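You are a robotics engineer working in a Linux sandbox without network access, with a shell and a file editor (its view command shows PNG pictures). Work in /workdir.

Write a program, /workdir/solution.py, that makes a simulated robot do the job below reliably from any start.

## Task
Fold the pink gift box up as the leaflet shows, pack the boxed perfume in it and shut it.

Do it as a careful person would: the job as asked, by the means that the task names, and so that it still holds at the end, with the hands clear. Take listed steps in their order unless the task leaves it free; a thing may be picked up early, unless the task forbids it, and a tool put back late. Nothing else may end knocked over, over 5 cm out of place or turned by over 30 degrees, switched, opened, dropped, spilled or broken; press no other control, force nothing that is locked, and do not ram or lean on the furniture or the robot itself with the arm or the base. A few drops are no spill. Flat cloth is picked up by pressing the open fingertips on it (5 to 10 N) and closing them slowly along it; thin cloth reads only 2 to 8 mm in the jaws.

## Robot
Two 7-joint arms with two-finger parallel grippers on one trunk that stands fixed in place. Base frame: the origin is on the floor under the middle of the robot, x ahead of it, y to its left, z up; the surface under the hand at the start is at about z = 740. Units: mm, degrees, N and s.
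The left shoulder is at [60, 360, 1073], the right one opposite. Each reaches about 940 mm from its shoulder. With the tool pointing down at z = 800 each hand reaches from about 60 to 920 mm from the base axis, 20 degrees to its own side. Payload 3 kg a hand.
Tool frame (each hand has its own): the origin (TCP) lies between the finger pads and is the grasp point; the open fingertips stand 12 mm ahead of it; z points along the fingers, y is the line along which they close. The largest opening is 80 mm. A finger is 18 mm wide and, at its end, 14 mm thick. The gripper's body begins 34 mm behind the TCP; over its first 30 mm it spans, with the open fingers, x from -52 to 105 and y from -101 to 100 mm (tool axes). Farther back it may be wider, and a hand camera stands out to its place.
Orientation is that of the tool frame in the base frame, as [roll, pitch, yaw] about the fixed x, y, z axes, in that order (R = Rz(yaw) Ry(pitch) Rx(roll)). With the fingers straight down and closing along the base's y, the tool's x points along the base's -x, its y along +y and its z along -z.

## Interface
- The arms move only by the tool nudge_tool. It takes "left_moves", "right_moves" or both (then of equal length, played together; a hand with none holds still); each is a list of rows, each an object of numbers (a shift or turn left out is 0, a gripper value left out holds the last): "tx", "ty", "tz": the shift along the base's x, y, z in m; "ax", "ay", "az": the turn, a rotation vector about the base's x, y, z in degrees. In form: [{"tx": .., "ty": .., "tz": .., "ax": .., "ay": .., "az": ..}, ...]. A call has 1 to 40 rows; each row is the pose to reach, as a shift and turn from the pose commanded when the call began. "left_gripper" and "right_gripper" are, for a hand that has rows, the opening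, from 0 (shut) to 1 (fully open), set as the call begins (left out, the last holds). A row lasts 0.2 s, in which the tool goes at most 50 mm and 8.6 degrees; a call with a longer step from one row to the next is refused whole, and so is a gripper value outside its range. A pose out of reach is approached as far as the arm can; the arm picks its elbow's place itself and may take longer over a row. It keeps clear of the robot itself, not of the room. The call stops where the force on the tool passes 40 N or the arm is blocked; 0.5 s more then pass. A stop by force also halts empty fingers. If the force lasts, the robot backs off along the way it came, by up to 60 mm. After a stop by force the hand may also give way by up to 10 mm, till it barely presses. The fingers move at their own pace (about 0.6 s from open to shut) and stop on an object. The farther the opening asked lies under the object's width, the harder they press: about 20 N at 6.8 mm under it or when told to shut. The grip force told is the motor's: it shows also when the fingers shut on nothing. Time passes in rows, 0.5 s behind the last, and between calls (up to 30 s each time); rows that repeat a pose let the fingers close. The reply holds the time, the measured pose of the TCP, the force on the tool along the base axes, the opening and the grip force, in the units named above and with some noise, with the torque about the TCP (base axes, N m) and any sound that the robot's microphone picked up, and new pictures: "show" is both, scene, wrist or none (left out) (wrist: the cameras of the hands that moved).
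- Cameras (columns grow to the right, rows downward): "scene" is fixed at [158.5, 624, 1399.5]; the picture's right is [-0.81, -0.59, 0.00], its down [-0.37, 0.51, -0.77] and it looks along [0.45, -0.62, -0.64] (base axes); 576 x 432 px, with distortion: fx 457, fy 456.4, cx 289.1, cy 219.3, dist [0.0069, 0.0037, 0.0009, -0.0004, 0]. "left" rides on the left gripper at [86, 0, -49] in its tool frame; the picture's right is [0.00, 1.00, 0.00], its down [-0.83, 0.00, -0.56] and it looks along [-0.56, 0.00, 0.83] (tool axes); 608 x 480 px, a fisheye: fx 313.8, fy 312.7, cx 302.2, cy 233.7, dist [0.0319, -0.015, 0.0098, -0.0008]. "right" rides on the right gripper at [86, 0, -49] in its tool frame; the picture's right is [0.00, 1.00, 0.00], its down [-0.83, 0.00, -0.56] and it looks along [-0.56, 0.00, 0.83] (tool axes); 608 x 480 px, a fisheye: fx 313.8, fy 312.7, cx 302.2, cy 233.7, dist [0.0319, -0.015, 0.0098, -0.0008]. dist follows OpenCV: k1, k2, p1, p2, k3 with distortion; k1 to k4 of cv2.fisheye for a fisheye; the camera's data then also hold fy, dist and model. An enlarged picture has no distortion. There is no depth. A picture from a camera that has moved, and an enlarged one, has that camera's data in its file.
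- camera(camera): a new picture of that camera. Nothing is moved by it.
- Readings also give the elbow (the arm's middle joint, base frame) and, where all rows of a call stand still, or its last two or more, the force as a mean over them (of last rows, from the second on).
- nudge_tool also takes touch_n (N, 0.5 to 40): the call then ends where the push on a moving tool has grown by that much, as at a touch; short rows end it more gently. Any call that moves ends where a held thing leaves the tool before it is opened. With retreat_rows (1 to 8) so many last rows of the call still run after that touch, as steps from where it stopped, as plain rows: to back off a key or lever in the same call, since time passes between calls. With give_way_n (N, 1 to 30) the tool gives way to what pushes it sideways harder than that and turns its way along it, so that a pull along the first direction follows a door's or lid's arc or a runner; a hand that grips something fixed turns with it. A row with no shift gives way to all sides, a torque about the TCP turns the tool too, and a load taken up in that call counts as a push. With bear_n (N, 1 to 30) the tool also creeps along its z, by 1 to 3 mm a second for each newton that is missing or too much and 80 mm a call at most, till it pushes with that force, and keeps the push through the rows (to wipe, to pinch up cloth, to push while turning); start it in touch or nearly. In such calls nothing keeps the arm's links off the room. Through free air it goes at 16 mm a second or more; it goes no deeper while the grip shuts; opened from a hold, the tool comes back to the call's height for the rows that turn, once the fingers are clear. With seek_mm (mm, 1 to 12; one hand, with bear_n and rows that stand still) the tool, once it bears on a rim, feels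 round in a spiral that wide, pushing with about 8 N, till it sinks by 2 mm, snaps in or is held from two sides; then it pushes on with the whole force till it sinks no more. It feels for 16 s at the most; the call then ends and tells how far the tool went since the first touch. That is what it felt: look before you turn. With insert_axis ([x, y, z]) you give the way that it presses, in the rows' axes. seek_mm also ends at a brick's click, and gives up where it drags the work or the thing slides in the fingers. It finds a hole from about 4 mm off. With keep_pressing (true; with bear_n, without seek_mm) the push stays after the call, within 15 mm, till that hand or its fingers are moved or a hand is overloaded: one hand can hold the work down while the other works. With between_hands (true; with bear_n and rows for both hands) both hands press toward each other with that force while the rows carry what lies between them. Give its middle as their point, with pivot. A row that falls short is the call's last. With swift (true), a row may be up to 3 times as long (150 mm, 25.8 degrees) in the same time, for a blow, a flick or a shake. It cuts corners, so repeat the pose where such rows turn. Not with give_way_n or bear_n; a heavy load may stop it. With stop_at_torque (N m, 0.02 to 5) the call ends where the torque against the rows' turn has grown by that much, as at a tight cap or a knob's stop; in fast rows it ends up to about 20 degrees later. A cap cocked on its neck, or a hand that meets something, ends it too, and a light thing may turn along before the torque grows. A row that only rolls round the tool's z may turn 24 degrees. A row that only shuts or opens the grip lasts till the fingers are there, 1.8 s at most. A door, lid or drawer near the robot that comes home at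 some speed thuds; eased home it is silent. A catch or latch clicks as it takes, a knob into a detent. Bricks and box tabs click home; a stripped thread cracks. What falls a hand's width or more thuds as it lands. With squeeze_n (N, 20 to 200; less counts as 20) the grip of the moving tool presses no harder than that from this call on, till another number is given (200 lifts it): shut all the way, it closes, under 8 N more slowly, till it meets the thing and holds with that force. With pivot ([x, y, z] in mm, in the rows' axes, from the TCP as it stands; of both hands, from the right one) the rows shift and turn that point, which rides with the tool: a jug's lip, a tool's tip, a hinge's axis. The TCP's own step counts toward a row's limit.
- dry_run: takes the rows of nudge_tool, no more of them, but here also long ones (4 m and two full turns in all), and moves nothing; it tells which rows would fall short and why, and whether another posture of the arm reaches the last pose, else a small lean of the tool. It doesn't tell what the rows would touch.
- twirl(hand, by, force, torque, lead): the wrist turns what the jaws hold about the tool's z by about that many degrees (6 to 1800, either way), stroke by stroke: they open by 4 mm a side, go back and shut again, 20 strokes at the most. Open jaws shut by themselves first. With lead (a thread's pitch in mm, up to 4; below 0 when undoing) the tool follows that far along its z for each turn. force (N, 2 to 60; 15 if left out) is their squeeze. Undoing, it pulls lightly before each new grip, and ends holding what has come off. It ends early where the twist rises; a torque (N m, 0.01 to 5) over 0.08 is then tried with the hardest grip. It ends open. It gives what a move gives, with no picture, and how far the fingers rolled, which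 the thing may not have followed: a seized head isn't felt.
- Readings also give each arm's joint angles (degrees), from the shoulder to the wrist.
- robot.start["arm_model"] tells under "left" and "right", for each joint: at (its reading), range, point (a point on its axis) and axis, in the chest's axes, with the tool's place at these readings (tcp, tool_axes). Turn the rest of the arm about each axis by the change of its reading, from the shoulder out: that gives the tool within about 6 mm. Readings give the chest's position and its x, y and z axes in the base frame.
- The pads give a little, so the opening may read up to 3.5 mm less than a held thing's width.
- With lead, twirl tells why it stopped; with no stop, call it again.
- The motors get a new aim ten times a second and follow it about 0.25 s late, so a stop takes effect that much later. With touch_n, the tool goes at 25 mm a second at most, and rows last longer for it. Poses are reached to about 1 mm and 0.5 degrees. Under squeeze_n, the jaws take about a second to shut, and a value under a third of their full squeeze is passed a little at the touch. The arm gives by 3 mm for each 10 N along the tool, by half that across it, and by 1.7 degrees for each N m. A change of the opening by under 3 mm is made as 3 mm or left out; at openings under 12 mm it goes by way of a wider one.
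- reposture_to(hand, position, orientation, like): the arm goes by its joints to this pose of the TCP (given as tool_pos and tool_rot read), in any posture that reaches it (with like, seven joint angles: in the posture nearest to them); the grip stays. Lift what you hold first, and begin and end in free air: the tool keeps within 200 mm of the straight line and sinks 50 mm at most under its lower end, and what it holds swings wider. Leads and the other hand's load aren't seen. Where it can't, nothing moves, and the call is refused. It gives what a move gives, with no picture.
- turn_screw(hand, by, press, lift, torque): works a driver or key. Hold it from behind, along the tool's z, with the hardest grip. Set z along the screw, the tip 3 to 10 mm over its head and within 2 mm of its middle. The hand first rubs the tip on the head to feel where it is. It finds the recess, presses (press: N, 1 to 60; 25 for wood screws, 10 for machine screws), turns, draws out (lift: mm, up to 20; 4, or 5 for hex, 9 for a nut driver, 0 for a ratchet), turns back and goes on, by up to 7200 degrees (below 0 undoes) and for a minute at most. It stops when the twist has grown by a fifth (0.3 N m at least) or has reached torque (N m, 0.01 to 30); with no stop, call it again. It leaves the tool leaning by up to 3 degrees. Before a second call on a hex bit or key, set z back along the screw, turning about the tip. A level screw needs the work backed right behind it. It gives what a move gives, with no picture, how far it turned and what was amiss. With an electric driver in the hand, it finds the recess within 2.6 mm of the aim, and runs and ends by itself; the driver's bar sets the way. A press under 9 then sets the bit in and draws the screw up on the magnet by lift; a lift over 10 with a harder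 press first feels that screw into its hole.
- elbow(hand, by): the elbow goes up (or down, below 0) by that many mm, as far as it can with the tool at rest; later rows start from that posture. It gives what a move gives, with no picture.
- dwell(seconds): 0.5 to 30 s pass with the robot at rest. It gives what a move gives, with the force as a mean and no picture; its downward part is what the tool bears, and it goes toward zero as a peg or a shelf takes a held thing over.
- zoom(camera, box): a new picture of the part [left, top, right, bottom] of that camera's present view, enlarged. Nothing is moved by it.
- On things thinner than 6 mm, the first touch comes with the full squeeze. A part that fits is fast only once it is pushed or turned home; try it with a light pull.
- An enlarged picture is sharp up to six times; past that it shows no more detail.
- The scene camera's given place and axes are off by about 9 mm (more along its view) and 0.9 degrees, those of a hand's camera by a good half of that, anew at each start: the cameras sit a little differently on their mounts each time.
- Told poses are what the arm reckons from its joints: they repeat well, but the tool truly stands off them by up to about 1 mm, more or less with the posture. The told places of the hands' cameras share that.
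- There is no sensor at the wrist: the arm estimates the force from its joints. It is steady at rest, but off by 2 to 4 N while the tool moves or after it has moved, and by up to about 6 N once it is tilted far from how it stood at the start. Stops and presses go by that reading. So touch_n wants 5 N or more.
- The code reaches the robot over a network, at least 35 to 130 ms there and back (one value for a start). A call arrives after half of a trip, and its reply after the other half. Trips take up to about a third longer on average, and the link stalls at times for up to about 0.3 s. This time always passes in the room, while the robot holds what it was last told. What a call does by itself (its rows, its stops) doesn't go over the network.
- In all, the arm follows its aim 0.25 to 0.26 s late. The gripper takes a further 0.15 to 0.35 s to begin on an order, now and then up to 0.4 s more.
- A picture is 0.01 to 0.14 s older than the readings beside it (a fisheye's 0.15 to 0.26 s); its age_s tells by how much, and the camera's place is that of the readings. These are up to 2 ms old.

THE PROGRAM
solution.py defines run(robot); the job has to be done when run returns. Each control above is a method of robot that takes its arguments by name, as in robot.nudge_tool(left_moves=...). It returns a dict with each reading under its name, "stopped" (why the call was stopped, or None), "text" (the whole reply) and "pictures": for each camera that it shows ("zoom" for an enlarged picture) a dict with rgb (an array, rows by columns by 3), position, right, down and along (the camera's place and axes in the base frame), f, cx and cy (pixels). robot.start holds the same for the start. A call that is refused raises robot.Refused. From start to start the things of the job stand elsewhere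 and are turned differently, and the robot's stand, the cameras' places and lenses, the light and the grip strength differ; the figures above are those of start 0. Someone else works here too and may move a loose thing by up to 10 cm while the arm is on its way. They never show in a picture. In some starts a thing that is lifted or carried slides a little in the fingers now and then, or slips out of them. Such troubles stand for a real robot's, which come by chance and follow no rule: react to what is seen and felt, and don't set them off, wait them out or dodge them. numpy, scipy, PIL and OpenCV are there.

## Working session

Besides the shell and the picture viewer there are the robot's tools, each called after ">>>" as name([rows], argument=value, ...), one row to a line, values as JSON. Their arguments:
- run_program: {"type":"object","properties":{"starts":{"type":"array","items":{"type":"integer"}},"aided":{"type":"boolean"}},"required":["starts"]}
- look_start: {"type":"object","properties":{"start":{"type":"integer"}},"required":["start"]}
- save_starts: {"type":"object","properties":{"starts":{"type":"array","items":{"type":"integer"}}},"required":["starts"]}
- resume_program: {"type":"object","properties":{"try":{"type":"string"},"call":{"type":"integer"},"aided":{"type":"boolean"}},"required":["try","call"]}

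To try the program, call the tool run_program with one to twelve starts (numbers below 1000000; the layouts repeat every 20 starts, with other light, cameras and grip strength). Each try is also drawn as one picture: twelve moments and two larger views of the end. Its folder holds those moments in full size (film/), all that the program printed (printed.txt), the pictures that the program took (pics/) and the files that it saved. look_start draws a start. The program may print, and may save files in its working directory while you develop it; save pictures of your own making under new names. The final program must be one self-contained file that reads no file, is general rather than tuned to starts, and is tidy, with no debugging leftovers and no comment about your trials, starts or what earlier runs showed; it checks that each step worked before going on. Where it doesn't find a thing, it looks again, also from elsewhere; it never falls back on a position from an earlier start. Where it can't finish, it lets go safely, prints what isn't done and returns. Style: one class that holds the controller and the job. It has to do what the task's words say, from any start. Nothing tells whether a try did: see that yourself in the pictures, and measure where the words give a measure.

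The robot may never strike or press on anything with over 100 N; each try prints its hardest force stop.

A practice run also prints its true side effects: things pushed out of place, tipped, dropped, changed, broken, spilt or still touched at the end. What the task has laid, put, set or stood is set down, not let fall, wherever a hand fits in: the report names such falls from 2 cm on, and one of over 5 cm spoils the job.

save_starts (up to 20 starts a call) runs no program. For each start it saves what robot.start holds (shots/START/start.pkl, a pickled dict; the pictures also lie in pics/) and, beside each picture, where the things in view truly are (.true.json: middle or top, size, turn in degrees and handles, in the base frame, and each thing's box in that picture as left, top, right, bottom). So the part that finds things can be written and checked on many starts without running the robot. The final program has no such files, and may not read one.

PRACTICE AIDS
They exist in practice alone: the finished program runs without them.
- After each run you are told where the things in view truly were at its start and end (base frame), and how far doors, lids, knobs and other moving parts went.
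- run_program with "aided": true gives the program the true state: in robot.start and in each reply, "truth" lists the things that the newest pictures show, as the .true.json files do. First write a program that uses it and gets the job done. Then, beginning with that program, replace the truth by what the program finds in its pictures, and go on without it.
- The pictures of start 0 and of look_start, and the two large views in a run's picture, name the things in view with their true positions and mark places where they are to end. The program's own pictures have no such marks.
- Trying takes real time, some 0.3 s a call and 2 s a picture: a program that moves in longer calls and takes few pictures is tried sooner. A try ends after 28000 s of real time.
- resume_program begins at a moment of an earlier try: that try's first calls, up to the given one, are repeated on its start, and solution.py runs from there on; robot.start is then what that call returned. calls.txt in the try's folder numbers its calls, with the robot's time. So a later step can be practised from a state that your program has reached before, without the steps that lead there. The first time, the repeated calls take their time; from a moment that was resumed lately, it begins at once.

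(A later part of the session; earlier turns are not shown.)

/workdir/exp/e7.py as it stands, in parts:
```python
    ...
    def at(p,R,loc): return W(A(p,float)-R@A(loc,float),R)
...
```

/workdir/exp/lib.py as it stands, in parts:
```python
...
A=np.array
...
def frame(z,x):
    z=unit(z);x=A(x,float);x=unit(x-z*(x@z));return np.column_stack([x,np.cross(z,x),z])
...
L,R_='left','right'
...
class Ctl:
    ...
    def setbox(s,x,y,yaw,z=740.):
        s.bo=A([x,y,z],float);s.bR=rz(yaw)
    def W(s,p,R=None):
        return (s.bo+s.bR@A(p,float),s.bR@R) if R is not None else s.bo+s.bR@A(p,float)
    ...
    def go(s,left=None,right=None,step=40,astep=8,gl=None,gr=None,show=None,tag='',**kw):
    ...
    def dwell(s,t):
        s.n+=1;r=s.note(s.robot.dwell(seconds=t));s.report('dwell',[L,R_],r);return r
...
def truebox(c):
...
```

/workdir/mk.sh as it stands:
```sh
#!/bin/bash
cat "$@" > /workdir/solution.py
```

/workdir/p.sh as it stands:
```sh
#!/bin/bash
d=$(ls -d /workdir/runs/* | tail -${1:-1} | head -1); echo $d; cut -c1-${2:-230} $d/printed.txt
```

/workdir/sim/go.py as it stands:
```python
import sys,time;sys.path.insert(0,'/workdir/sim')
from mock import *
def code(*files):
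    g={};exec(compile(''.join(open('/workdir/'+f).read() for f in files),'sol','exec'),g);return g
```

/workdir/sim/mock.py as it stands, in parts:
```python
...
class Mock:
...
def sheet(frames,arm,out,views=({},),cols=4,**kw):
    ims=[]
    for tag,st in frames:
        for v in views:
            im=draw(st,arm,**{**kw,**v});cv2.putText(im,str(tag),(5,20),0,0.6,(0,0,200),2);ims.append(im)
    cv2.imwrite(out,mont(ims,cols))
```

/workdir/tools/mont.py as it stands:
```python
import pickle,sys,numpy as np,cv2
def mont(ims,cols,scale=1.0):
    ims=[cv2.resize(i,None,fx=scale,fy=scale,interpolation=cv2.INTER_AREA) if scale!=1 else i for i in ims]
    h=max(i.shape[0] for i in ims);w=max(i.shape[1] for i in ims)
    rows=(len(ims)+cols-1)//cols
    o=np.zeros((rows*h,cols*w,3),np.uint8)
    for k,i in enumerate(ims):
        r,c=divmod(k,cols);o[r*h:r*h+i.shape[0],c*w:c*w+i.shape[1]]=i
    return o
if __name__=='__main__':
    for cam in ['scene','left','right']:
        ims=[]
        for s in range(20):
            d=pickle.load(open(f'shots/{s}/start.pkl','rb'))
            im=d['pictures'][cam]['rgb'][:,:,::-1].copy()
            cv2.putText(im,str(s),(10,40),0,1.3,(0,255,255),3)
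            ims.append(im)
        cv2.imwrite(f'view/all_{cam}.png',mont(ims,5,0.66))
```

View /workdir/view/a.png

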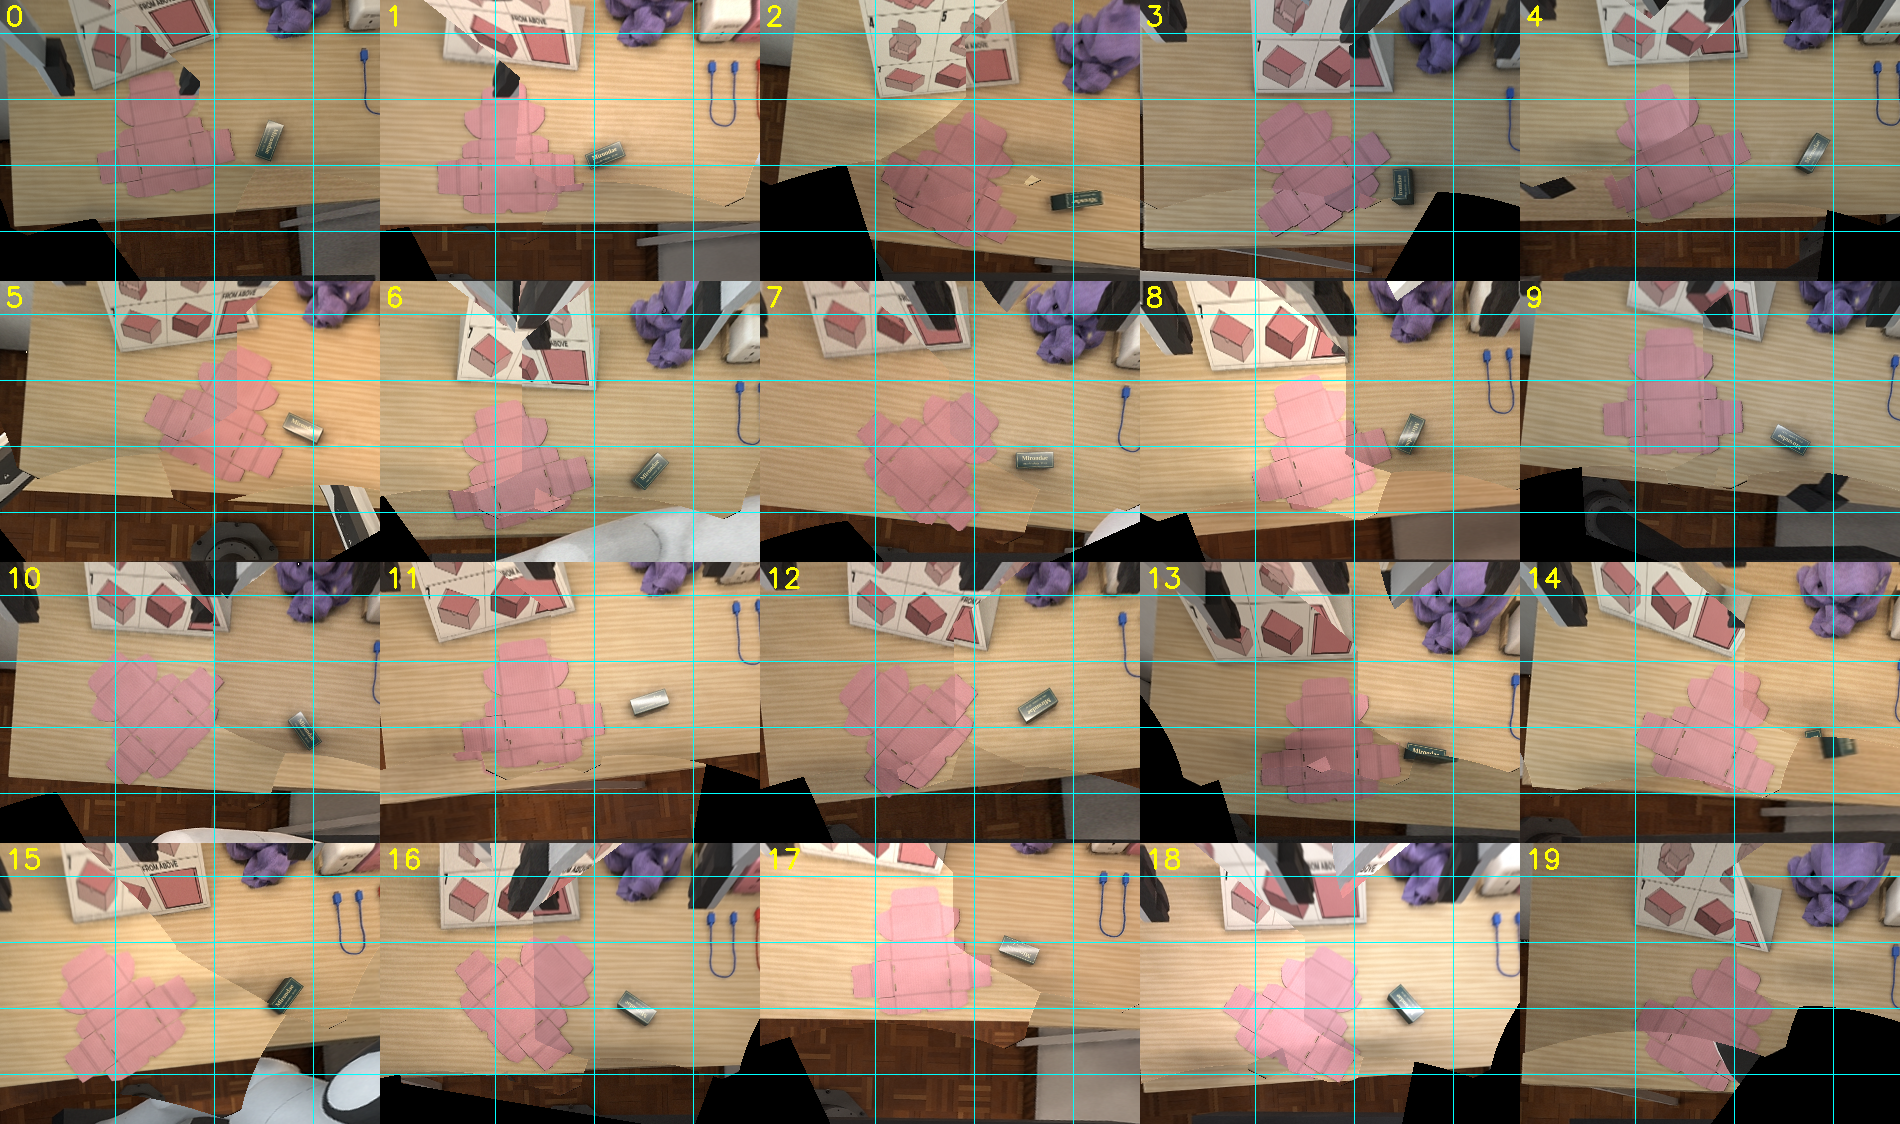

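```bash
cd /workdir && cat >> exp/lib.py <<'E'
def sind(a): return np.sin(np.radians(a))
def cosd(a): return np.cos(np.radians(a))
def hand(cam,lean=0,toward=0):
    return Rot.from_rotvec(A([-sind(toward),cosd(toward),0])*lean,degrees=True).as_matrix()@frame([0,0,-1],[cosd(cam),sind(cam),0])
def _at(s,p,R,loc=(0,0,12)): return s.W(A(p,float)-R@A(loc,float),R)
Ctl.at=_at
def _up(s,h,z): return (s.cmd[h][0]+A([0,0,z]),s.cmd[h][1])
Ctl.up=_up
def _yawof(s,h):
    R=s.bR.T@s.cmd[h][1];z=R[:,2];ax=np.cross(z,[0,0,-1]);n=np.linalg.norm(ax)
    if n>1e-9: R=Rot.from_rotvec(ax/n*np.arctan2(n,-z[2])).as_matrix()@R
    a=np.degrees(np.arctan2(R[1,0],R[0,0]));lo=-345 if h==L else -195
    return (a-lo)%360+lo
def _travel(s,h,tgt,z=130):
    """up, over (turning the safe way round), to above the target"""
    p0,R0=s.cmd[h];a0=_yawof(s,h);keep=s.cmd[h];s.cmd[h]=tgt;a1=_yawof(s,h);s.cmd[h]=keep
    zz=max(740+z,tgt[0][2]);pa=A([p0[0],p0[1],max(zz,p0[2])]);pb=A([tgt[0][0],tgt[0][1],zz])
    Rm=s.bR@hand((a0+a1)/2) if abs(a1-a0)>100 else Rot.from_rotvec(Rot.from_matrix(tgt[1]@R0.T).as_rotvec()/2).as_matrix()@R0
    return [(pa,R0),((pa+pb)/2,Rm),(pb,tgt[1])]
Ctl.travel=_travel
E
cat > exp/s0.py <<'E'
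def square(c,tx,ty):
    truebox(c);R=hand(-90)
    c.go(left=c.travel(L,c.at([0,20,60],R),100),gl=80,tag='over')
    c.go(left=[c.at([0,20,z],R) for z in (30,12,6,4,2,0)],tag='press')
    y0=np.degrees(np.arctan2(c.bR[1,0],c.bR[0,0]));o0=c.bo.copy();path=[]
    for t in np.linspace(0,1,5)[1:]:
        c.setbox(o0[0]+(tx-o0[0])*min(1,t*1.3),o0[1]+(ty-o0[1])*t,y0+(-90-y0)*t);path.append(c.at([0,20,0],R))
    c.go(left=path,step=15,astep=4,tag='drag')
    c.go(left=c.up(L,40),tag='off');print(truebox(c))
def front_hold(c):
    R=hand(-270,20,90);lo=(6,0,12)
    Rr=hand(0)
    c.go(left=c.travel(L,c.at([-15,28,40],R,lo),60),right=c.travel(R_,c.at([42,-125,40],Rr),120),gl=80,gr=0,tag='over')
    c.go(left=[c.at([-15,28,z],R,lo) for z in (12,6,4,3)],right=[c.at([42,-120,z],Rr,(0,13.5,12)) for z in (12,4,2,0.8)],tag='down')
    c.go(left=[c.cmd[L]]*6,bear_n=18,insert_axis=[0,0,-1],keep_pressing=True,tag='hold');print(truebox(c))
def front_pose(c,a,r,lean): return c.at([42,-54-r*cosd(a),0.8+r*sind(a)],hand(0,lean,-90),(0,13.5,12))
def front_lift(c):
    P=[(0,58.3,0),(0,55,0),(4,55,0),(8,55,3),(12,55,9),(16,54.5,16),(20,54,23),(25,53,28),(31,51,30),(38,48,30),(45,44,30),(55,42,30)]
    c.go(right=[front_pose(c,*p) for p in P[:6]],tag='lift')
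    c.go(right=[front_pose(c,*p) for p in P[6:9]],tag='lift')
    c.go(right=[front_pose(c,*p) for p in P[9:]],tag='lift')
def front_law(c):
    a=55
    for top in (55,75,95,105,115):
        c.go(right=[front_pose(c,b,42,30) for b in np.linspace(a,top,(top-a)//10+2)],step=15,tag=f'fold {top}')
        a=max(20,top-55)
        c.go(right=[front_pose(c,b,42,30) for b in np.linspace(top,a,5)],step=20,tag='off')
E
cat > exp/e9.py <<'E'
def run(robot):
    c=Ctl(robot)
    square(c,505,180);front_hold(c);front_lift(c);front_law(c);c.dwell(5)
E
cat > /tmp/t.py <<'E'
import sys;sys.path.insert(0,'/workdir/sim')
from go import *
m=Mock(0);code('exp/lib.py','exp/s0.py','exp/e9.py')['run'](m)
f=m.frames;sheet([f[i] for i in (3,6,8,9,10,19)],m.arm,'view/a.png',cols=3,az=-10,el=12,dist=700)
E
python3 /tmp/t.py
```

```text
[1] over t=2 L p=[ -0.  20. 100.] e=[-0. -0.  0.] F=[0. 0. 0.] o=80.0 |  | [532, 153, 741] -80 0
[2] press t=4 L p=[-0. 20. 15.] e=[-0.  0.  3.] F=[ 0.   0.  10.5] o=80.0 |  | [532, 153, 741] -80 0
[3] drag t=6 L p=[ 1.  20.1 15. ] e=[1.  0.1 3. ] F=[ 3.4  0.5 10.5] o=79.9 |  | [506, 172, 741] -87 0
[4] off t=6 L p=[-0. 20. 52.] e=[-0. -0. -0.] F=[0. 0. 0.] o=80.0 |  | [506, 172, 741] -87 0
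[506.9 172.3 -87.4]
[6] over t=12 L p=[-15.   26.5  60. ] e=[ 0. -0. -0.] F=[0. 0. 0.] o=80.0 R p=[  42. -125.  120.] e=[0. 0. 0.] F=[0. 0. 0.] o=-0.0 |  | [506, 172, 741] -87 0
    !! {'arms close': (20, 7, 7)}
[7] down t=14 L p=[-15.   26.5  17.2] e=[-0.  -0.   0.9] F=[-0.  -0.   3.2] o=80.0 R p=[  42.  -106.5   15. ] e=[ 0.  -0.   2.2] F=[ 0.  -0.   7.6] o=-0.0 |  | [506, 172, 741] -87 0
    !! {'arms close': (20, 7, 7)}
[8] hold t=16 L p=[-15.   26.4  17.2] e=[0. 0. 0.] F=[-0.  -0.1 18. ] o=80.0 |  | [506, 172, 741] -87 0
[506.9 172.3 -87.4]
    !! {'arms close': (9, 7, 7)}
[9] lift t=18 R p=[ 42.  -96.7  33.3] e=[ 0.  -0.   2.2] F=[0. 0. 0.] o=0.0 |  | [506, 172, 741] -87 0
[10] lift t=20 R p=[ 42.  -92.   46.4] e=[ 0.  -0.   2.2] F=[0. 0. 0.] o=0.0 |  | [506, 172, 741] -87 0
[11] lift t=21 R p=[ 42.  -72.4  54.5] e=[ 0.  -0.   2.2] F=[0. 0. 0.] o=0.0 |  | [506, 172, 741] -87 0
[12] fold 55 t=22 R p=[ 42.  -72.4  54.5] e=[ 0.  -0.   2.2] F=[0. 0. 0.] o=-0.0 |  | [506, 172, 741] -87 0
[13] off t=23 R p=[ 42.  -87.8  34.5] e=[ 0.  -0.   2.2] F=[0. 0. 0.] o=-0.0 |  | [506, 172, 741] -87 0
[14] fold 75 t=25 R p=[ 42.  -59.2  60.7] e=[ 0.  -0.   2.2] F=[0. 0. 0.] o=0.0 |  | [506, 172, 741] -87 0
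[15] off t=27 R p=[ 42.  -87.8  34.5] e=[ 0.  -0.   2.2] F=[0. 0. 0.] o=-0.0 |  | [506, 172, 741] -87 0
    !! {'arms close': (18, 8, 7)}
[16] fold 95 t=29 R p=[ 42.  -44.7  62. ] e=[ 0.  -0.   2.2] F=[0. 0. 0.] o=0.0 |  | [506, 172, 741] -87 0
    !! {'arms close': (17, 8, 7)}
[17] off t=31 R p=[ 42.  -80.5  47.1] e=[ 0.  -0.   2.2] F=[0. 0. 0.] o=-0.0 |  | [506, 172, 741] -87 0
    !! {'arms close': (11, 8, 7)}
[18] fold 105 t=33 R p=[ 42.  -37.4  60.7] e=[ 0.  -0.   2.2] F=[0. 0. 0.] o=0.0 |  | [506, 172, 741] -87 0
    !! {'arms close': (9, 8, 7)}
[19] off t=35 R p=[ 42.  -75.3  52.3] e=[ 0.  -0.   2.2] F=[0. 0. 0.] o=-0.0 |  | [506, 172, 741] -87 0
    !! {'arms close': (3, 8, 7)}
[20] fold 115 t=37 R p=[ 42.  -30.8  58.3] e=[ 0.  -0.2  2.3] F=[ 0.  -0.8  0.5] o=0.0 |  | [506, 172, 741] -87 0
    !! {'touch left pilot / right body': '', 'arms close': (3, 8, 7)}
[21] off t=39 R p=[ 42.  -69.3  56.5] e=[ 0.  -0.   2.2] F=[0. 0. 0.] o=-0.0 |  | [506, 172, 741] -87 0
[22] dwell t=39 L p=[-15.   26.5  17.2] e=[ 0.  0. -0.] F=[ 0.  0. 18.] o=80.0 R p=[ 42.  -69.3  56.5] e=[ 0.  -0.   2.2] F=[0. 0. 0.] o=-0.0 |  | [506, 172, 741] -87 0
```

View /workdir/view/a.png

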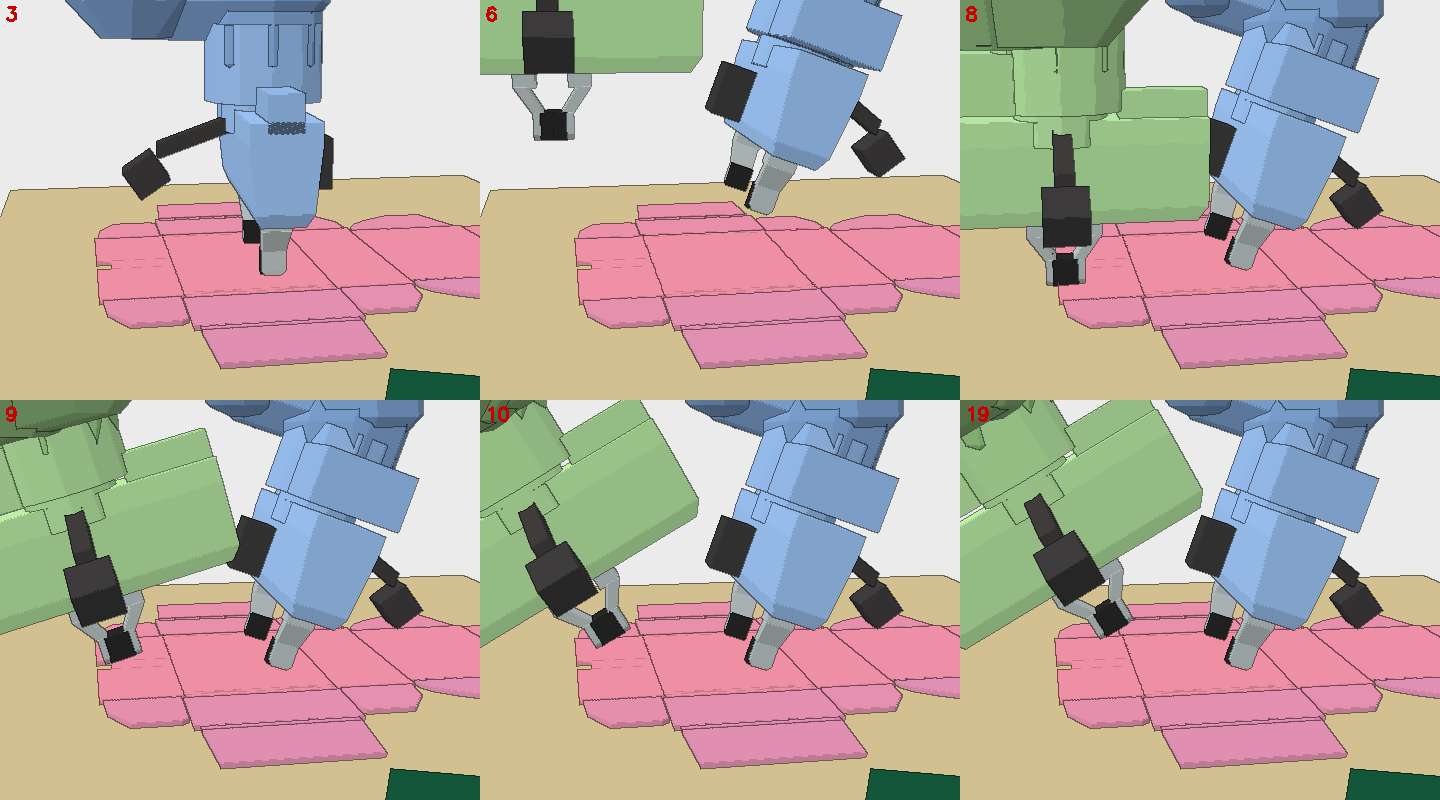

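```bash
cd /workdir && sed -i 's/(0,13.5,12)/(0,-13.5,12)/g; s/\[-15,28,/[-30,32,/g; s/\[42,/[50,/g' exp/s0.py && sed -i 's/front_pose(c,b,42,30)/front_pose(c,b,42,30+max(0,b-55)\/6)/g' exp/s0.py && python3 /tmp/t.py | cut -c1-200 && ./mk.sh exp/lib.py exp/s0.py exp/e9.py
```

```text
[1] over t=2 L p=[ -0.  20. 100.] e=[-0. -0.  0.] F=[0. 0. 0.] o=80.0 |  | [532, 153, 741] -80 0
[2] press t=4 L p=[-0. 20. 15.] e=[-0.  0.  3.] F=[ 0.   0.  10.5] o=80.0 |  | [532, 153, 741] -80 0
[3] drag t=6 L p=[ 1.  20.1 15. ] e=[1.  0.1 3. ] F=[ 3.4  0.5 10.5] o=79.9 |  | [506, 172, 741] -87 0
[4] off t=6 L p=[-0. 20. 52.] e=[-0. -0. -0.] F=[0. 0. 0.] o=80.0 |  | [506, 172, 741] -87 0
[506.9 172.3 -87.4]
[6] over t=12 L p=[-30.   30.5  60. ] e=[ 0. -0. -0.] F=[0. 0. 0.] o=80.0 R p=[  50. -125.  120.] e=[0. 0. 0.] F=[0. 0. 0.] o=-0.0 |  | [506, 172, 741] -87 0
[7] down t=14 L p=[-30.   30.5  17.2] e=[-0.  -0.   0.9] F=[-0.  -0.   3.2] o=80.0 R p=[  50.  -133.5   12.8] e=[-0. -0.  0.] F=[0. 0. 0.] o=0.0 |  | [506, 172, 741] -87 0
[8] hold t=16 L p=[-30.   30.4  17.2] e=[0. 0. 0.] F=[-0.  -0.1 18. ] o=80.0 |  | [506, 172, 741] -87 0
[506.9 172.3 -87.4]
[9] lift t=18 R p=[  50.5 -124.8   23.7] e=[ 0.5 -2.1  0.1] F=[ 1.6 -7.4  0.3] o=-1.2 | F=15 | [507, 172, 741] -87 0
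[10] lift t=20 R p=[  50.8 -118.9   31.9] e=[ 0.8 -3.5  1.2] F=[  2.7 -12.2   4.2] o=-1.4 | F=27 | [509, 172, 741] -86 0
  OFF right [-6.5 -1.9  5.1] 0.3833746334948942 
[11] lift t=21 R p=[  51.6 -102.3   44. ] e=[ 1.6 -6.6  5.1] F=[  5.5 -22.9  17.9] o=-1.8 | F=41 | [516, 174, 741] -85 0
  OFF right [-6.4 -1.7  5. ] 0.3817609308370091 
[12] fold 55 t=22 R p=[  51.4 -102.2   43.9] e=[ 1.4 -6.5  5. ] F=[  4.7 -22.6  17.5] o=-1.8 | F=41 | [516, 174, 741] -85 0
[13] off t=23 R p=[  51.3 -115.    20. ] e=[ 1.3 -3.8  1.2] F=[  4.4 -13.4   4.2] o=-1.6 | F=14 | [516, 174, 741] -85 0
  OFF right [-6.8 -0.7  8.7] 0.7511334003342833 
[14] fold 75 t=25 R p=[ 50.4 -89.6  52.6] e=[ 0.4 -6.8  8.7] F=[  1.4 -23.9  30.3] o=-0.5 | F=57 | [517, 174, 741] -84 0
[15] off t=27 R p=[  51.3 -113.8   20.1] e=[ 1.3 -2.6  1.3] F=[ 4.3 -9.1  4.5] o=-0.9 | F=14 | [517, 174, 741] -84 0
[16] fold 95 t=29 R p=[ 50.  -88.4  52.7] e=[0. 0. 0.] F=[0. 0. 0.] o=-0.0 STOP stopped in row 8 (right hand): the force on the tool passed its limit at 40 N | F=34 | [517, 174, 741] -84 0
[17] off t=31 R p=[  50.  -103.9   31.4] e=[-0.  0.  0.] F=[0. 0. 0.] o=-0.0 | F=34 | [535, 181, 741] -80 0
[18] fold 105 t=33 R p=[ 50.  -61.3  42.5] e=[ 0.  -0.1  0.1] F=[ 0.1 -0.4  0.5] o=0.0 | F=32 | [548, 185, 741] -78 0
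[19] off t=35 R p=[ 50.  -98.7  36.6] e=[-0.  0. -0.] F=[0. 0. 0.] o=-0.0 | F=34 | [548, 185, 741] -78 0
[20] fold 115 t=37 R p=[ 50.  -54.4  39.5] e=[ 0.  -0.1  0.2] F=[ 0.1 -0.4  0.6] o=0.0 | F=32 | [556, 188, 741] -76 0
[21] off t=38 R p=[ 50.  -92.7  40.6] e=[-0.  0. -0.] F=[0. 0. 0.] o=-0.0 | F=34 | [556, 188, 741] -76 0
[22] dwell t=39 L p=[-30.7  32.4  17.2] e=[-0.7  1.9  0. ] F=[-0.   0.1  0.1] o=80.0 R p=[ 50.  -92.7  40.6] e=[-0.  0. -0.] F=[0. 0. 0.] o=0.0 | F=34 | [556, 188, 741] -76 0
```

```bash
cd /workdir && python3 - <<'E'
s=open('exp/s0.py').read()
s=s.replace("P=[(0,58.3,0),(0,55,0),(4,55,0),(8,55,3),(12,55,9),(16,54.5,16),(20,54,23),(25,53,28),(31,51,30),(38,48,30),(45,44,30),(55,42,30)]",
"P=[(0,58.3,0),(0,55.5,0),(4,55.5,0),(8,55.3,6),(12,55,14),(16,54.7,22),(20,54.4,30),(25,54,36),(31,53,40),(38,51.5,40),(45,50,40),(55,48,40)]")
s=s.replace("front_pose(c,b,42,30+max(0,b-55)/6)","front_pose(c,b,48,40)").replace("a=max(20,top-55)","a=max(25,top-55)")
open('exp/s0.py','w').write(s)
E
python3 /tmp/t.py | cut -c1-200 | tail -22 && ./mk.sh exp/lib.py exp/s0.py exp/e9.py
```

```text
[9] lift t=18 R p=[  50.5 -125.7   22. ] e=[ 0.5 -2.1  0.1] F=[ 1.6 -7.3  0.3] o=-1.1 | F=15 | [507, 172, 741] -87 0
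    !! {'touch table / right body': ''}
[10] lift t=20 R p=[  50.5 -120.6   31.7] e=[ 0.5 -3.1  3. ] F=[  1.6 -10.8  10.6] o=-0.7 | F=30 | [507, 172, 741] -87 0
[11] lift t=21 R p=[  50.7 -104.5   45.2] e=[ 0.7 -4.9  4.6] F=[  2.4 -17.1  16. ] o=-0.4 | F=48 | [511, 172, 741] -86 0
[12] fold 55 t=22 R p=[  50.5 -104.5   45.2] e=[ 0.5 -4.9  4.6] F=[  1.9 -17.1  15.9] o=-0.4 | F=48 | [511, 172, 741] -86 0
    !! {'touch table / right body': ''}
[13] off t=23 R p=[  50.7 -116.8   30.5] e=[0. 0. 0.] F=[ 0.  -1.2  0.5] o=-0.1 STOP stopped in row 5 (right hand): the force on the tool passed its limit at 40 N | F=28 | [511, 172, 741] -86 0
    !! {'touch table / right body': ''}
[14] fold 75 t=25 R p=[ 50.  -84.1  47.5] e=[-0.   0.3 -0.1] F=[0. 0. 0.] o=0.0 | F=27 | [521, 174, 741] -85 0
    !! {'touch table / right body': ''}
  OFF right [3.9 0.2 7. ] 3.4643623970270165 
[15] off t=27 R p=[  50.  -111.7   28.6] e=[-0.   3.9  7. ] F=[-1.7 12.4 25.1] o=-0.0 | F=27 | [521, 174, 741] -85 0
    !! {'touch table / right body': ''}
[16] fold 95 t=29 R p=[ 50.  -67.5  49. ] e=[-0.   0.3 -0.1] F=[0. 0. 0.] o=0.0 | F=27 | [521, 174, 741] -85 0
    !! {'touch table / right body': ''}
[17] off t=31 R p=[  50.  -107.9   33.4] e=[0.  1.  1.2] F=[-0.3  2.2  4.6] o=0.0 | F=27 | [521, 174, 741] -85 0
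    !! {'touch table / right body': ''}
[18] fold 105 t=33 R p=[ 50.  -59.3  47.5] e=[-0.   0.3 -0.1] F=[0. 0. 0.] o=0.0 | F=27 | [521, 174, 741] -85 0
[19] off t=35 R p=[  50.  -102.6   38. ] e=[-0.   0.3 -0.1] F=[0. 0. 0.] o=-0.0 | F=27 | [521, 174, 741] -85 0
[20] fold 115 t=37 R p=[ 50.  -51.4  44.7] e=[-0.   0.3 -0.1] F=[0. 0. 0.] o=0.0 | F=27 | [521, 174, 741] -85 0
[21] off t=39 R p=[ 50.  -95.7  42.7] e=[-0.   0.3 -0.1] F=[0. 0. 0.] o=-0.0 | F=27 | [521, 174, 741] -85 0
[22] dwell t=39 L p=[-30.5  32.2  17.2] e=[-0.5  1.8  0. ] F=[-0.   0.   0.1] o=80.0 R p=[ 50.  -95.7  42.7] e=[-0.   0.3 -0.1] F=[0. 0. 0.] o=0.0 | F=27 | [521, 174, 741] -85 0
```

```bash
cd /workdir && python3 - <<'E'
s=open('exp/s0.py').read()
s=s[:s.index('def front_lift')]+'''def fpose(c,y,z,lean=0): return c.at([50,y,z],hand(0,lean,-90),(0,-13.5,12))
def front_lift(c):
    for top in (30,45,45):
        a0=c.now['front wall']['now']
        if a0>17: break
        gap=58*sind(a0)
        c.go(right=[fpose(c,-120,z) for z in (8,2,0.6)],tag=None)
        c.go(right=[fpose(c,-54-58.3*cosd(a0),0.6)]+[fpose(c,-54-55.5*cosd(a),0.6+55.5*(sind(a)-sind(a0))) for a in np.linspace(a0,top,5)],tag=f'lift {top}')
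        c.go(right=[fpose(c,-122,28)],tag='off');truebox(c)
def front_law(c):
    c.go(right=[fpose(c,-120,14,20)],tag=None);a=17
    def P(b): return fpose(c,-54-48*cosd(b)-1.5*sind(b),1.5+48*sind(b),min(36,20+(b-17)*0.5))
    for top in (55,75,95,105,115):
        c.go(right=[P(b) for b in np.linspace(a,top,(top-a)//10+2)],step=15,tag=f'fold {top}')
        a=max(17,top-55)
        c.go(right=[P(b) for b in np.linspace(top,a,5)],step=20,tag='off')
'''
open('exp/s0.py','w').write(s)
E
python3 /tmp/t.py | cut -c1-200 | tail -22 && ./mk.sh exp/lib.py exp/s0.py exp/e9.py
```

```text
[3] drag t=6 L p=[ 1.  20.1 15. ] e=[1.  0.1 3. ] F=[ 3.4  0.5 10.5] o=79.9 |  | [506, 172, 741] -87 0
[4] off t=6 L p=[-0. 20. 52.] e=[-0. -0. -0.] F=[0. 0. 0.] o=80.0 |  | [506, 172, 741] -87 0
[506.9 172.3 -87.4]
[6] over t=12 L p=[-30.   30.5  60. ] e=[ 0. -0. -0.] F=[0. 0. 0.] o=80.0 R p=[  50. -125.  120.] e=[0. 0. 0.] F=[0. 0. 0.] o=-0.0 |  | [506, 172, 741] -87 0
[7] down t=14 L p=[-30.   30.5  17.2] e=[-0.  -0.   0.9] F=[-0.  -0.   3.2] o=80.0 R p=[  50.  -133.5   12.8] e=[-0. -0.  0.] F=[0. 0. 0.] o=0.0 |  | [506, 172, 741] -87 0
[8] hold t=16 L p=[-30.   30.4  17.2] e=[0. 0. 0.] F=[-0.  -0.1 18. ] o=80.0 |  | [506, 172, 741] -87 0
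[506.9 172.3 -87.4]
[10] lift 30 t=20 R p=[  50.3 -117.4   40.7] e=[ 0.3 -1.8  0.4] F=[ 1.  -6.3  1.3] o=-1.0 | F=29 | [507, 172, 741] -87 0
[11] off t=20 R p=[  50.  -135.5   40. ] e=[-0.  0.  0.] F=[0. 0. 0.] o=-0.0 | F=10 | [507, 172, 741] -87 0
[13] lift 45 t=23 R p=[  50.2 -108.7   43.2] e=[ 0.2 -1.9  1. ] F=[ 0.7 -6.8  3.5] o=-1.1 | F=45 | [507, 172, 741] -87 0
[14] off t=24 R p=[  50.  -135.5   40. ] e=[-0.  0.  0.] F=[0. 0. 0.] o=-0.0 | F=24 | [507, 172, 741] -87 0
[16] fold 55 t=27 R p=[  50.1 -101.2   42.1] e=[ 0.1 -0.5 -0.5] F=[ 0.3 -1.6 -1.7] o=-0.4 | F=54 | [507, 172, 741] -87 0
[17] off t=29 R p=[  50.  -117.1   22.2] e=[-0.  0.  0.] F=[0. 0. 0.] o=-0.0 | F=32 | [507, 172, 741] -87 0
[18] fold 75 t=31 R p=[ 49.9 -86.7  49.6] e=[-0.1 -0.9 -0. ] F=[-0.2 -3.1 -0.2] o=-0.4 | F=73 | [507, 172, 741] -87 0
[19] off t=32 R p=[  50.  -116.6   24.1] e=[-0.  0.  0.] F=[0. 0. 0.] o=-0.0 | F=48 | [507, 172, 741] -87 0
[20] fold 95 t=35 R p=[ 49.9 -70.2  51.9] e=[-0.1 -0.9  0.8] F=[-0.4 -3.3  2.8] o=-0.2 | F=93 | [507, 172, 741] -87 0
[21] off t=36 R p=[  50.  -109.5   35.5] e=[-0.  0.  0.] F=[0. 0. 0.] o=-0.0 | F=65 | [507, 172, 741] -87 0
[22] fold 105 t=39 R p=[ 49.9 -61.8  50.6] e=[-0.1 -0.8  1. ] F=[-0.3 -2.9  3.5] o=-0.0 | F=103 | [507, 172, 741] -87 0
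[23] off t=40 R p=[  50. -104.   40.] e=[-0.  0.  0.] F=[0. 0. 0.] o=-0.0 | F=73 | [507, 172, 741] -87 0
[24] fold 115 t=42 R p=[ 49.9 -53.7  47.9] e=[-0.1 -0.7  1.1] F=[-0.4 -2.5  3.9] o=0.1 | F=113 | [507, 172, 741] -87 0
[25] off t=44 R p=[ 50.  -97.3  44.8] e=[0. 0. 0.] F=[0. 0. 0.] o=-0.0 | F=82 | [507, 172, 741] -87 0
[26] dwell t=45 L p=[-30.   30.1  17.2] e=[-0.   0.2 -0. ] F=[-0.1  0.5 18. ] o=80.0 R p=[ 50.  -97.3  44.8] e=[ 0. -0. -0.] F=[0. 0. 0.] o=0.0 | F=82 | [507, 172, 741] -87 0
```

>>> run_program(starts=[0], aided=true)

```text
start 0: the program ran to its end; ended at 52 s after 29 calls; force stops 1, the hardest at 40 N; side effects: gift box is still touched; picture: runs/013_start0/film.png
truly, at the start (base frame, mm): pink gift box middle [532.0, 153.0, 741.0], turned -80.0 degrees; boxed perfume middle [581.0, -165.0, 756.0], turned 160.0 degrees; pink gift box inside top [536.0, 154.0, 743.0], turned -80.0 degrees; pink gift box left wall top middle [505.0, 301.0, 741.0], turned to 0.0 degrees (shut 90.0, open 0.0); pink gift box left outer wall middle [511.0, 269.0, 741.0], turned to -0.0 degrees (shut 90.0, open 0.0); pink gift box left front ear middle [432.0, 245.0, 741.0], turned to -0.0 degrees (shut 90.0, open 0.0); pink gift box left inner wall middle [499.0, 332.0, 741.0], turned to 0.0 degrees (shut 90.0, open 0.0); pink gift box left back ear middle [593.0, 275.0, 741.0], turned to 0.0 degrees (shut 90.0, open 0.0); pink gift box front wall middle [451.0, 138.0, 741.0], turned to 0.0 degrees (shut 90.0, open 0.0); pink gift box back wall middle [614.0, 168.0, 741.0], turned to -0.0 degrees (shut 90.0, open 0.0); pink gift box left lid wing middle [677.0, 280.0, 741.0], turned to 0.0 degrees (shut 90.0, open 0.0); pink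 gift box lid middle [694.0, 183.0, 741.0], turned to -0.0 degrees (shut 90.0, open 0.0); pink gift box right front ear middle [472.0, 32.0, 741.0], turned to -0.0 degrees (shut 90.0, open 0.0); pink gift box right outer wall middle [553.0, 38.0, 741.0], turned to -0.0 degrees (shut 90.0, open 0.0); pink gift box right back ear middle [632.0, 61.0, 741.0], turned to 0.0 degrees (shut 90.0, open 0.0); pink gift box right wall top middle [559.0, 6.0, 741.0], turned to 0.0 degrees (shut 90.0, open 0.0)
truly, at the end (base frame, mm): pink gift box middle [529.0, 173.0, 741.0], turned -81.0 degrees; boxed perfume middle [581.0, -165.0, 756.0], turned 160.0 degrees; pink gift box inside top [533.0, 174.0, 743.0], turned -81.0 degrees; pink gift box front wall middle [449.0, 161.0, 750.0], turned to 17.2 degrees (shut 90.0, open 0.0); pink gift box back wall middle [612.0, 186.0, 741.0], turned to -0.0 degrees (shut 90.0, open 0.0); pink gift box right front ear middle [466.0, 53.0, 750.0], turned to 0.0 degrees (shut 90.0, open 0.0); pink gift box left outer wall middle [511.0, 289.0, 742.0], turned to 0.4 degrees (shut 90.0, open 0.0); pink gift box left back ear middle [593.0, 293.0, 742.0], turned to 0.1 degrees (shut 90.0, open 0.0); pink gift box left wall top middle [507.0, 321.0, 742.0], turned to -0.0 degrees (shut 90.0, open 0.0); pink gift box left front ear middle [433.0, 268.0, 750.0], turned to 0.0 degrees (shut 90.0, open 0.0); pink gift box right outer wall middle [547.0, 57.0, 742.0], turned to 0.3 degrees (shut 90.0, open 0.0); pink gift box lid middle [692.0, 198.0, 742.0], turned to 0.0 degrees (shut 90.0, open 0.0); pink gift box right back ear middle [627.0, 78.0, 742.0], turned to 0.0 degrees (shut 90.0, open 0.0); pink gift box right wall top middle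 [552.0, 25.0, 742.0], turned to -0.0 degrees (shut 90.0, open 0.0); pink gift box left inner wall middle [502.0, 352.0, 742.0], turned to -0.0 degrees (shut 90.0, open 0.0); pink gift box left lid wing middle [678.0, 295.0, 742.0], turned to 0.0 degrees (shut 90.0, open 0.0)
truly, parts that move: pink gift box left wall top turns from 90 (shut) to 0 (open) degrees: 0 at the start, 0 to 0 on the way, -0 at the end; pink gift box left outer wall turns from 90 (shut) to 0 (open) degrees: -0 at the start, -0 to 0.7 on the way, 0.4 at the end; pink gift box left front ear turns from 90 (shut) to 0 (open) degrees: -0 at the start, -0 to -0 on the way, 0 at the end; pink gift box left inner wall turns from 90 (shut) to 0 (open) degrees: 0 at the start, 0 to 0 on the way, -0 at the end; pink gift box left back ear turns from 90 (shut) to 0 (open) degrees: 0 at the start, 0 to 0.1 on the way, 0.1 at the end; pink gift box front wall turns from 90 (shut) to 0 (open) degrees: 0 at the start, 0 to 41.9 on the way, 17.2 at the end; pink gift box back wall turns from 90 (shut) to 0 (open) degrees: -0 at the start, -0 to 0.1 on the way, -0 at the end; pink gift box left lid wing turns from 90 (shut) to 0 (open) degrees: 0 at the start, 0 to 0 on the way, 0 at the end
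-83 0
[7] down t=14 L p=[-29.7  30.4  17.5] e=[ 0.3 -0.1  1.2] F=[ 0.  -1.4  2.4] o=79.8 R p=[  49.8 -133.3   12.4] e=[-0.2  0.2 -0.4] F=[ 0.6 -0.3  0.1] o=0.0 |  | [514, 169, 741] -83 0
[8] hold t=16 L p=[-29.7  30.4  17.2] e=[0. 0. 0.] F=[-2.4 -6.4 17.6] o=79.8 |  | [514, 169, 741] -83 0
[514.1 169.1 -83. ]
[10] lift 30 t=19 R p=[  50.2 -115.3   40.8] e=[0.2 0.2 0.4] F=[-1.8 -1.4 -1.9] o=0.0 |  | [515, 169, 741] -83 0
[11] off t=20 R p=[  50.5 -135.5   39.5] e=[ 0.5 -0.  -0.5] F=[ 0.6 -1.7 -1.6] o=0.0 |  | [515, 169, 741] -83 0
[13] lift 45 t=23 R p=[  49.9 -106.2   52.6] e=[-0.1  0.5  0.8] F=[-0.6 -0.4 -1.5] o=0.0 | F=12 lo=1 ro=1 | [518, 169, 741] -82 0
[14] off t=23 R p=[  50.8 -135.3   39.9] e=[ 0.8  0.2 -0.1] F=[ 1.1 -0.2  0.2] o=0.0 | F=12 lo=1 ro=1 | [518, 169, 741] -82 0
[16] lift 45 t=26 R p=[  50.1 -109.7   40.1] e=[ 0.1 -3.  -0.4] F=[ 3.  -8.4  0.9] o=0.0 | F=42 lo=1 ro=1 | [518, 169, 741] -82 0
[17] off t=27 R p=[  50.4 -135.4   40.1] e=[0.4 0.1 0.1] F=[ 0.9 -0.7 -1.1] o=0.0 | F=17 lo=1 ro=1 | [518, 169, 741] -82 0
[19] fold 55 t=29 R p=[  50.2 -123.7   21.6] e=[0. 0. 0.] F=[ 0.8 -0.6 -0.7] o=0.0 STOP stopped in row 3 (left hand): the force on the tool passed its limit at 40 N (the readings are from after the  | F=18 | [521, 171, 741] -82 0
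[20] off t=31 R p=[  50.1 -116.3   22.6] e=[0.1 0.9 0.4] F=[ 1.3 -1.1  1.1] o=0.0 | F=17 | [529, 173, 741] -81 0
[21] fold 75 t=33 R p=[ 49.6 -86.   49.2] e=[-0.4 -0.2 -0.4] F=[ 2.3 -0.1 -0.5] o=0.0 | F=17 | [529, 173, 741] -81 0
[22] off t=35 R p=[  48.8 -116.5   24.3] e=[-1.2  0.1  0.2] F=[ 0.4 -0.2 -0.2] o=0.0 | F=17 | [529, 173, 741] -81 0
[23] fold 95 t=37 R p=[ 50.4 -69.1  51.3] e=[0.4 0.2 0.2] F=[ 1.3  0.4 -2.6] o=0.0 | F=17 | [529, 173, 741] -81 0
[24] off t=39 R p=[  49.9 -110.2   34.8] e=[-0.1 -0.7 -0.7] F=[ 0.4 -0.7 -0.3] o=0.0 | F=17 | [529, 173, 741] -81 0
[25] fold 105 t=41 R p=[ 50.1 -61.4  49. ] e=[ 0.1 -0.4 -0.6] F=[ 0.7  0.8 -0.4] o=0.0 | F=17 | [529, 173, 741] -81 0
[26] off t=42 R p=[  50.1 -104.2   39.8] e=[ 0.1 -0.2 -0.2] F=[-1.7 -0.8 -0.6] o=0.0 | F=17 | [529, 173, 741] -81 0
[27] fold 115 t=45 R p=[ 49.7 -53.6  46.5] e=[-0.3 -0.5 -0.3] F=[-0.7 -2.  -0.8] o=0.0 | F=17 | [529, 173, 741] -81 0
[28] off t=46 R p=[ 50.3 -97.4  44.5] e=[ 0.3 -0.2 -0.3] F=[ 1.  -1.3  0.6] o=0.0 | F=17 | [529, 173, 741] -81 0
[29] dwell t=52 L p=[-30.1  31.   17.5] e=[-0.4  4.2  0.3] F=[ 1.2 -1.2  1.7] o=80.1 R p=[ 50.2 -97.2  44.7] e=[ 0.2  0.1 -0.1] F=[ 0.7 -1.4  1. ] o=0.0 | F=17 | [529, 173, 741] -81 0
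```

```bash
cd /workdir && ./p.sh | head -8; ls runs/013_start0/film; python3 - <<'E'
import sys;sys.path.insert(0,'tools')
from mont import mont
import cv2,glob
f=sorted(glob.glob('runs/013_start0/film/*'))
print([cv2.imread(x).shape for x in f][:2])
E
```

```text
/workdir/runs/013_start0
[1] over t=2 L p=[ 0.2 19.5 99.5] e=[ 0.2 -0.5 -0.5] F=[1.1 0.8 0.5] o=80.1 |  | [532, 153, 741] -80 0
[2] press t=4 L p=[ 0.5 20.2 15.1] e=[0.5 0.2 3.1] F=[-1.3 -2.6  8.6] o=79.8 |  | [532, 153, 741] -80 0
[3] drag t=5 L p=[ 1.5 20.9 15.2] e=[1.5 0.9 3.2] F=[1.6 2.  6.6] o=80.1 |  | [514, 169, 741] -83 0
[4] off t=6 L p=[ 0.4 19.7 51.9] e=[ 0.4 -0.3 -0.1] F=[0.8 1.8 0.2] o=80.1 |  | [514, 169, 742] -83 0
[514.  169.1 -83. ]
[6] over t=12 L p=[-29.7  29.9  60.1] e=[ 0.3 -0.6  0.1] F=[ 0.1 -1.6 -1.3] o=80.1 R p=[  49.3 -124.7  120.1] e=[-0.7  0.3  0.1] F=[ 0.7 -1.2 -1.1] o=0.0 |  | [514, 169, 742] -83 0
[7] down t=14 L p=[-29.7  30.4  17.5] e=[ 0.3 -0.1  1.2] F=[ 0.  -1.4  2.4] o=79.8 R p=[  49.8 -133.3   12.4] e=[-0.2  0.2 -0.4] F=[ 0.6 -0.3  0.1] o=0.0 |  | [514, 169, 741] -83 0
00_0s.png
01_5s.png
02_11s.png
03_17s.png
04_23s.png
05_28s.png
06_28s.png
07_33s.png
08_39s.png
09_45s.png
10_52s.png
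11_52s.png
[(400, 640, 3), (400, 640, 3)]
```

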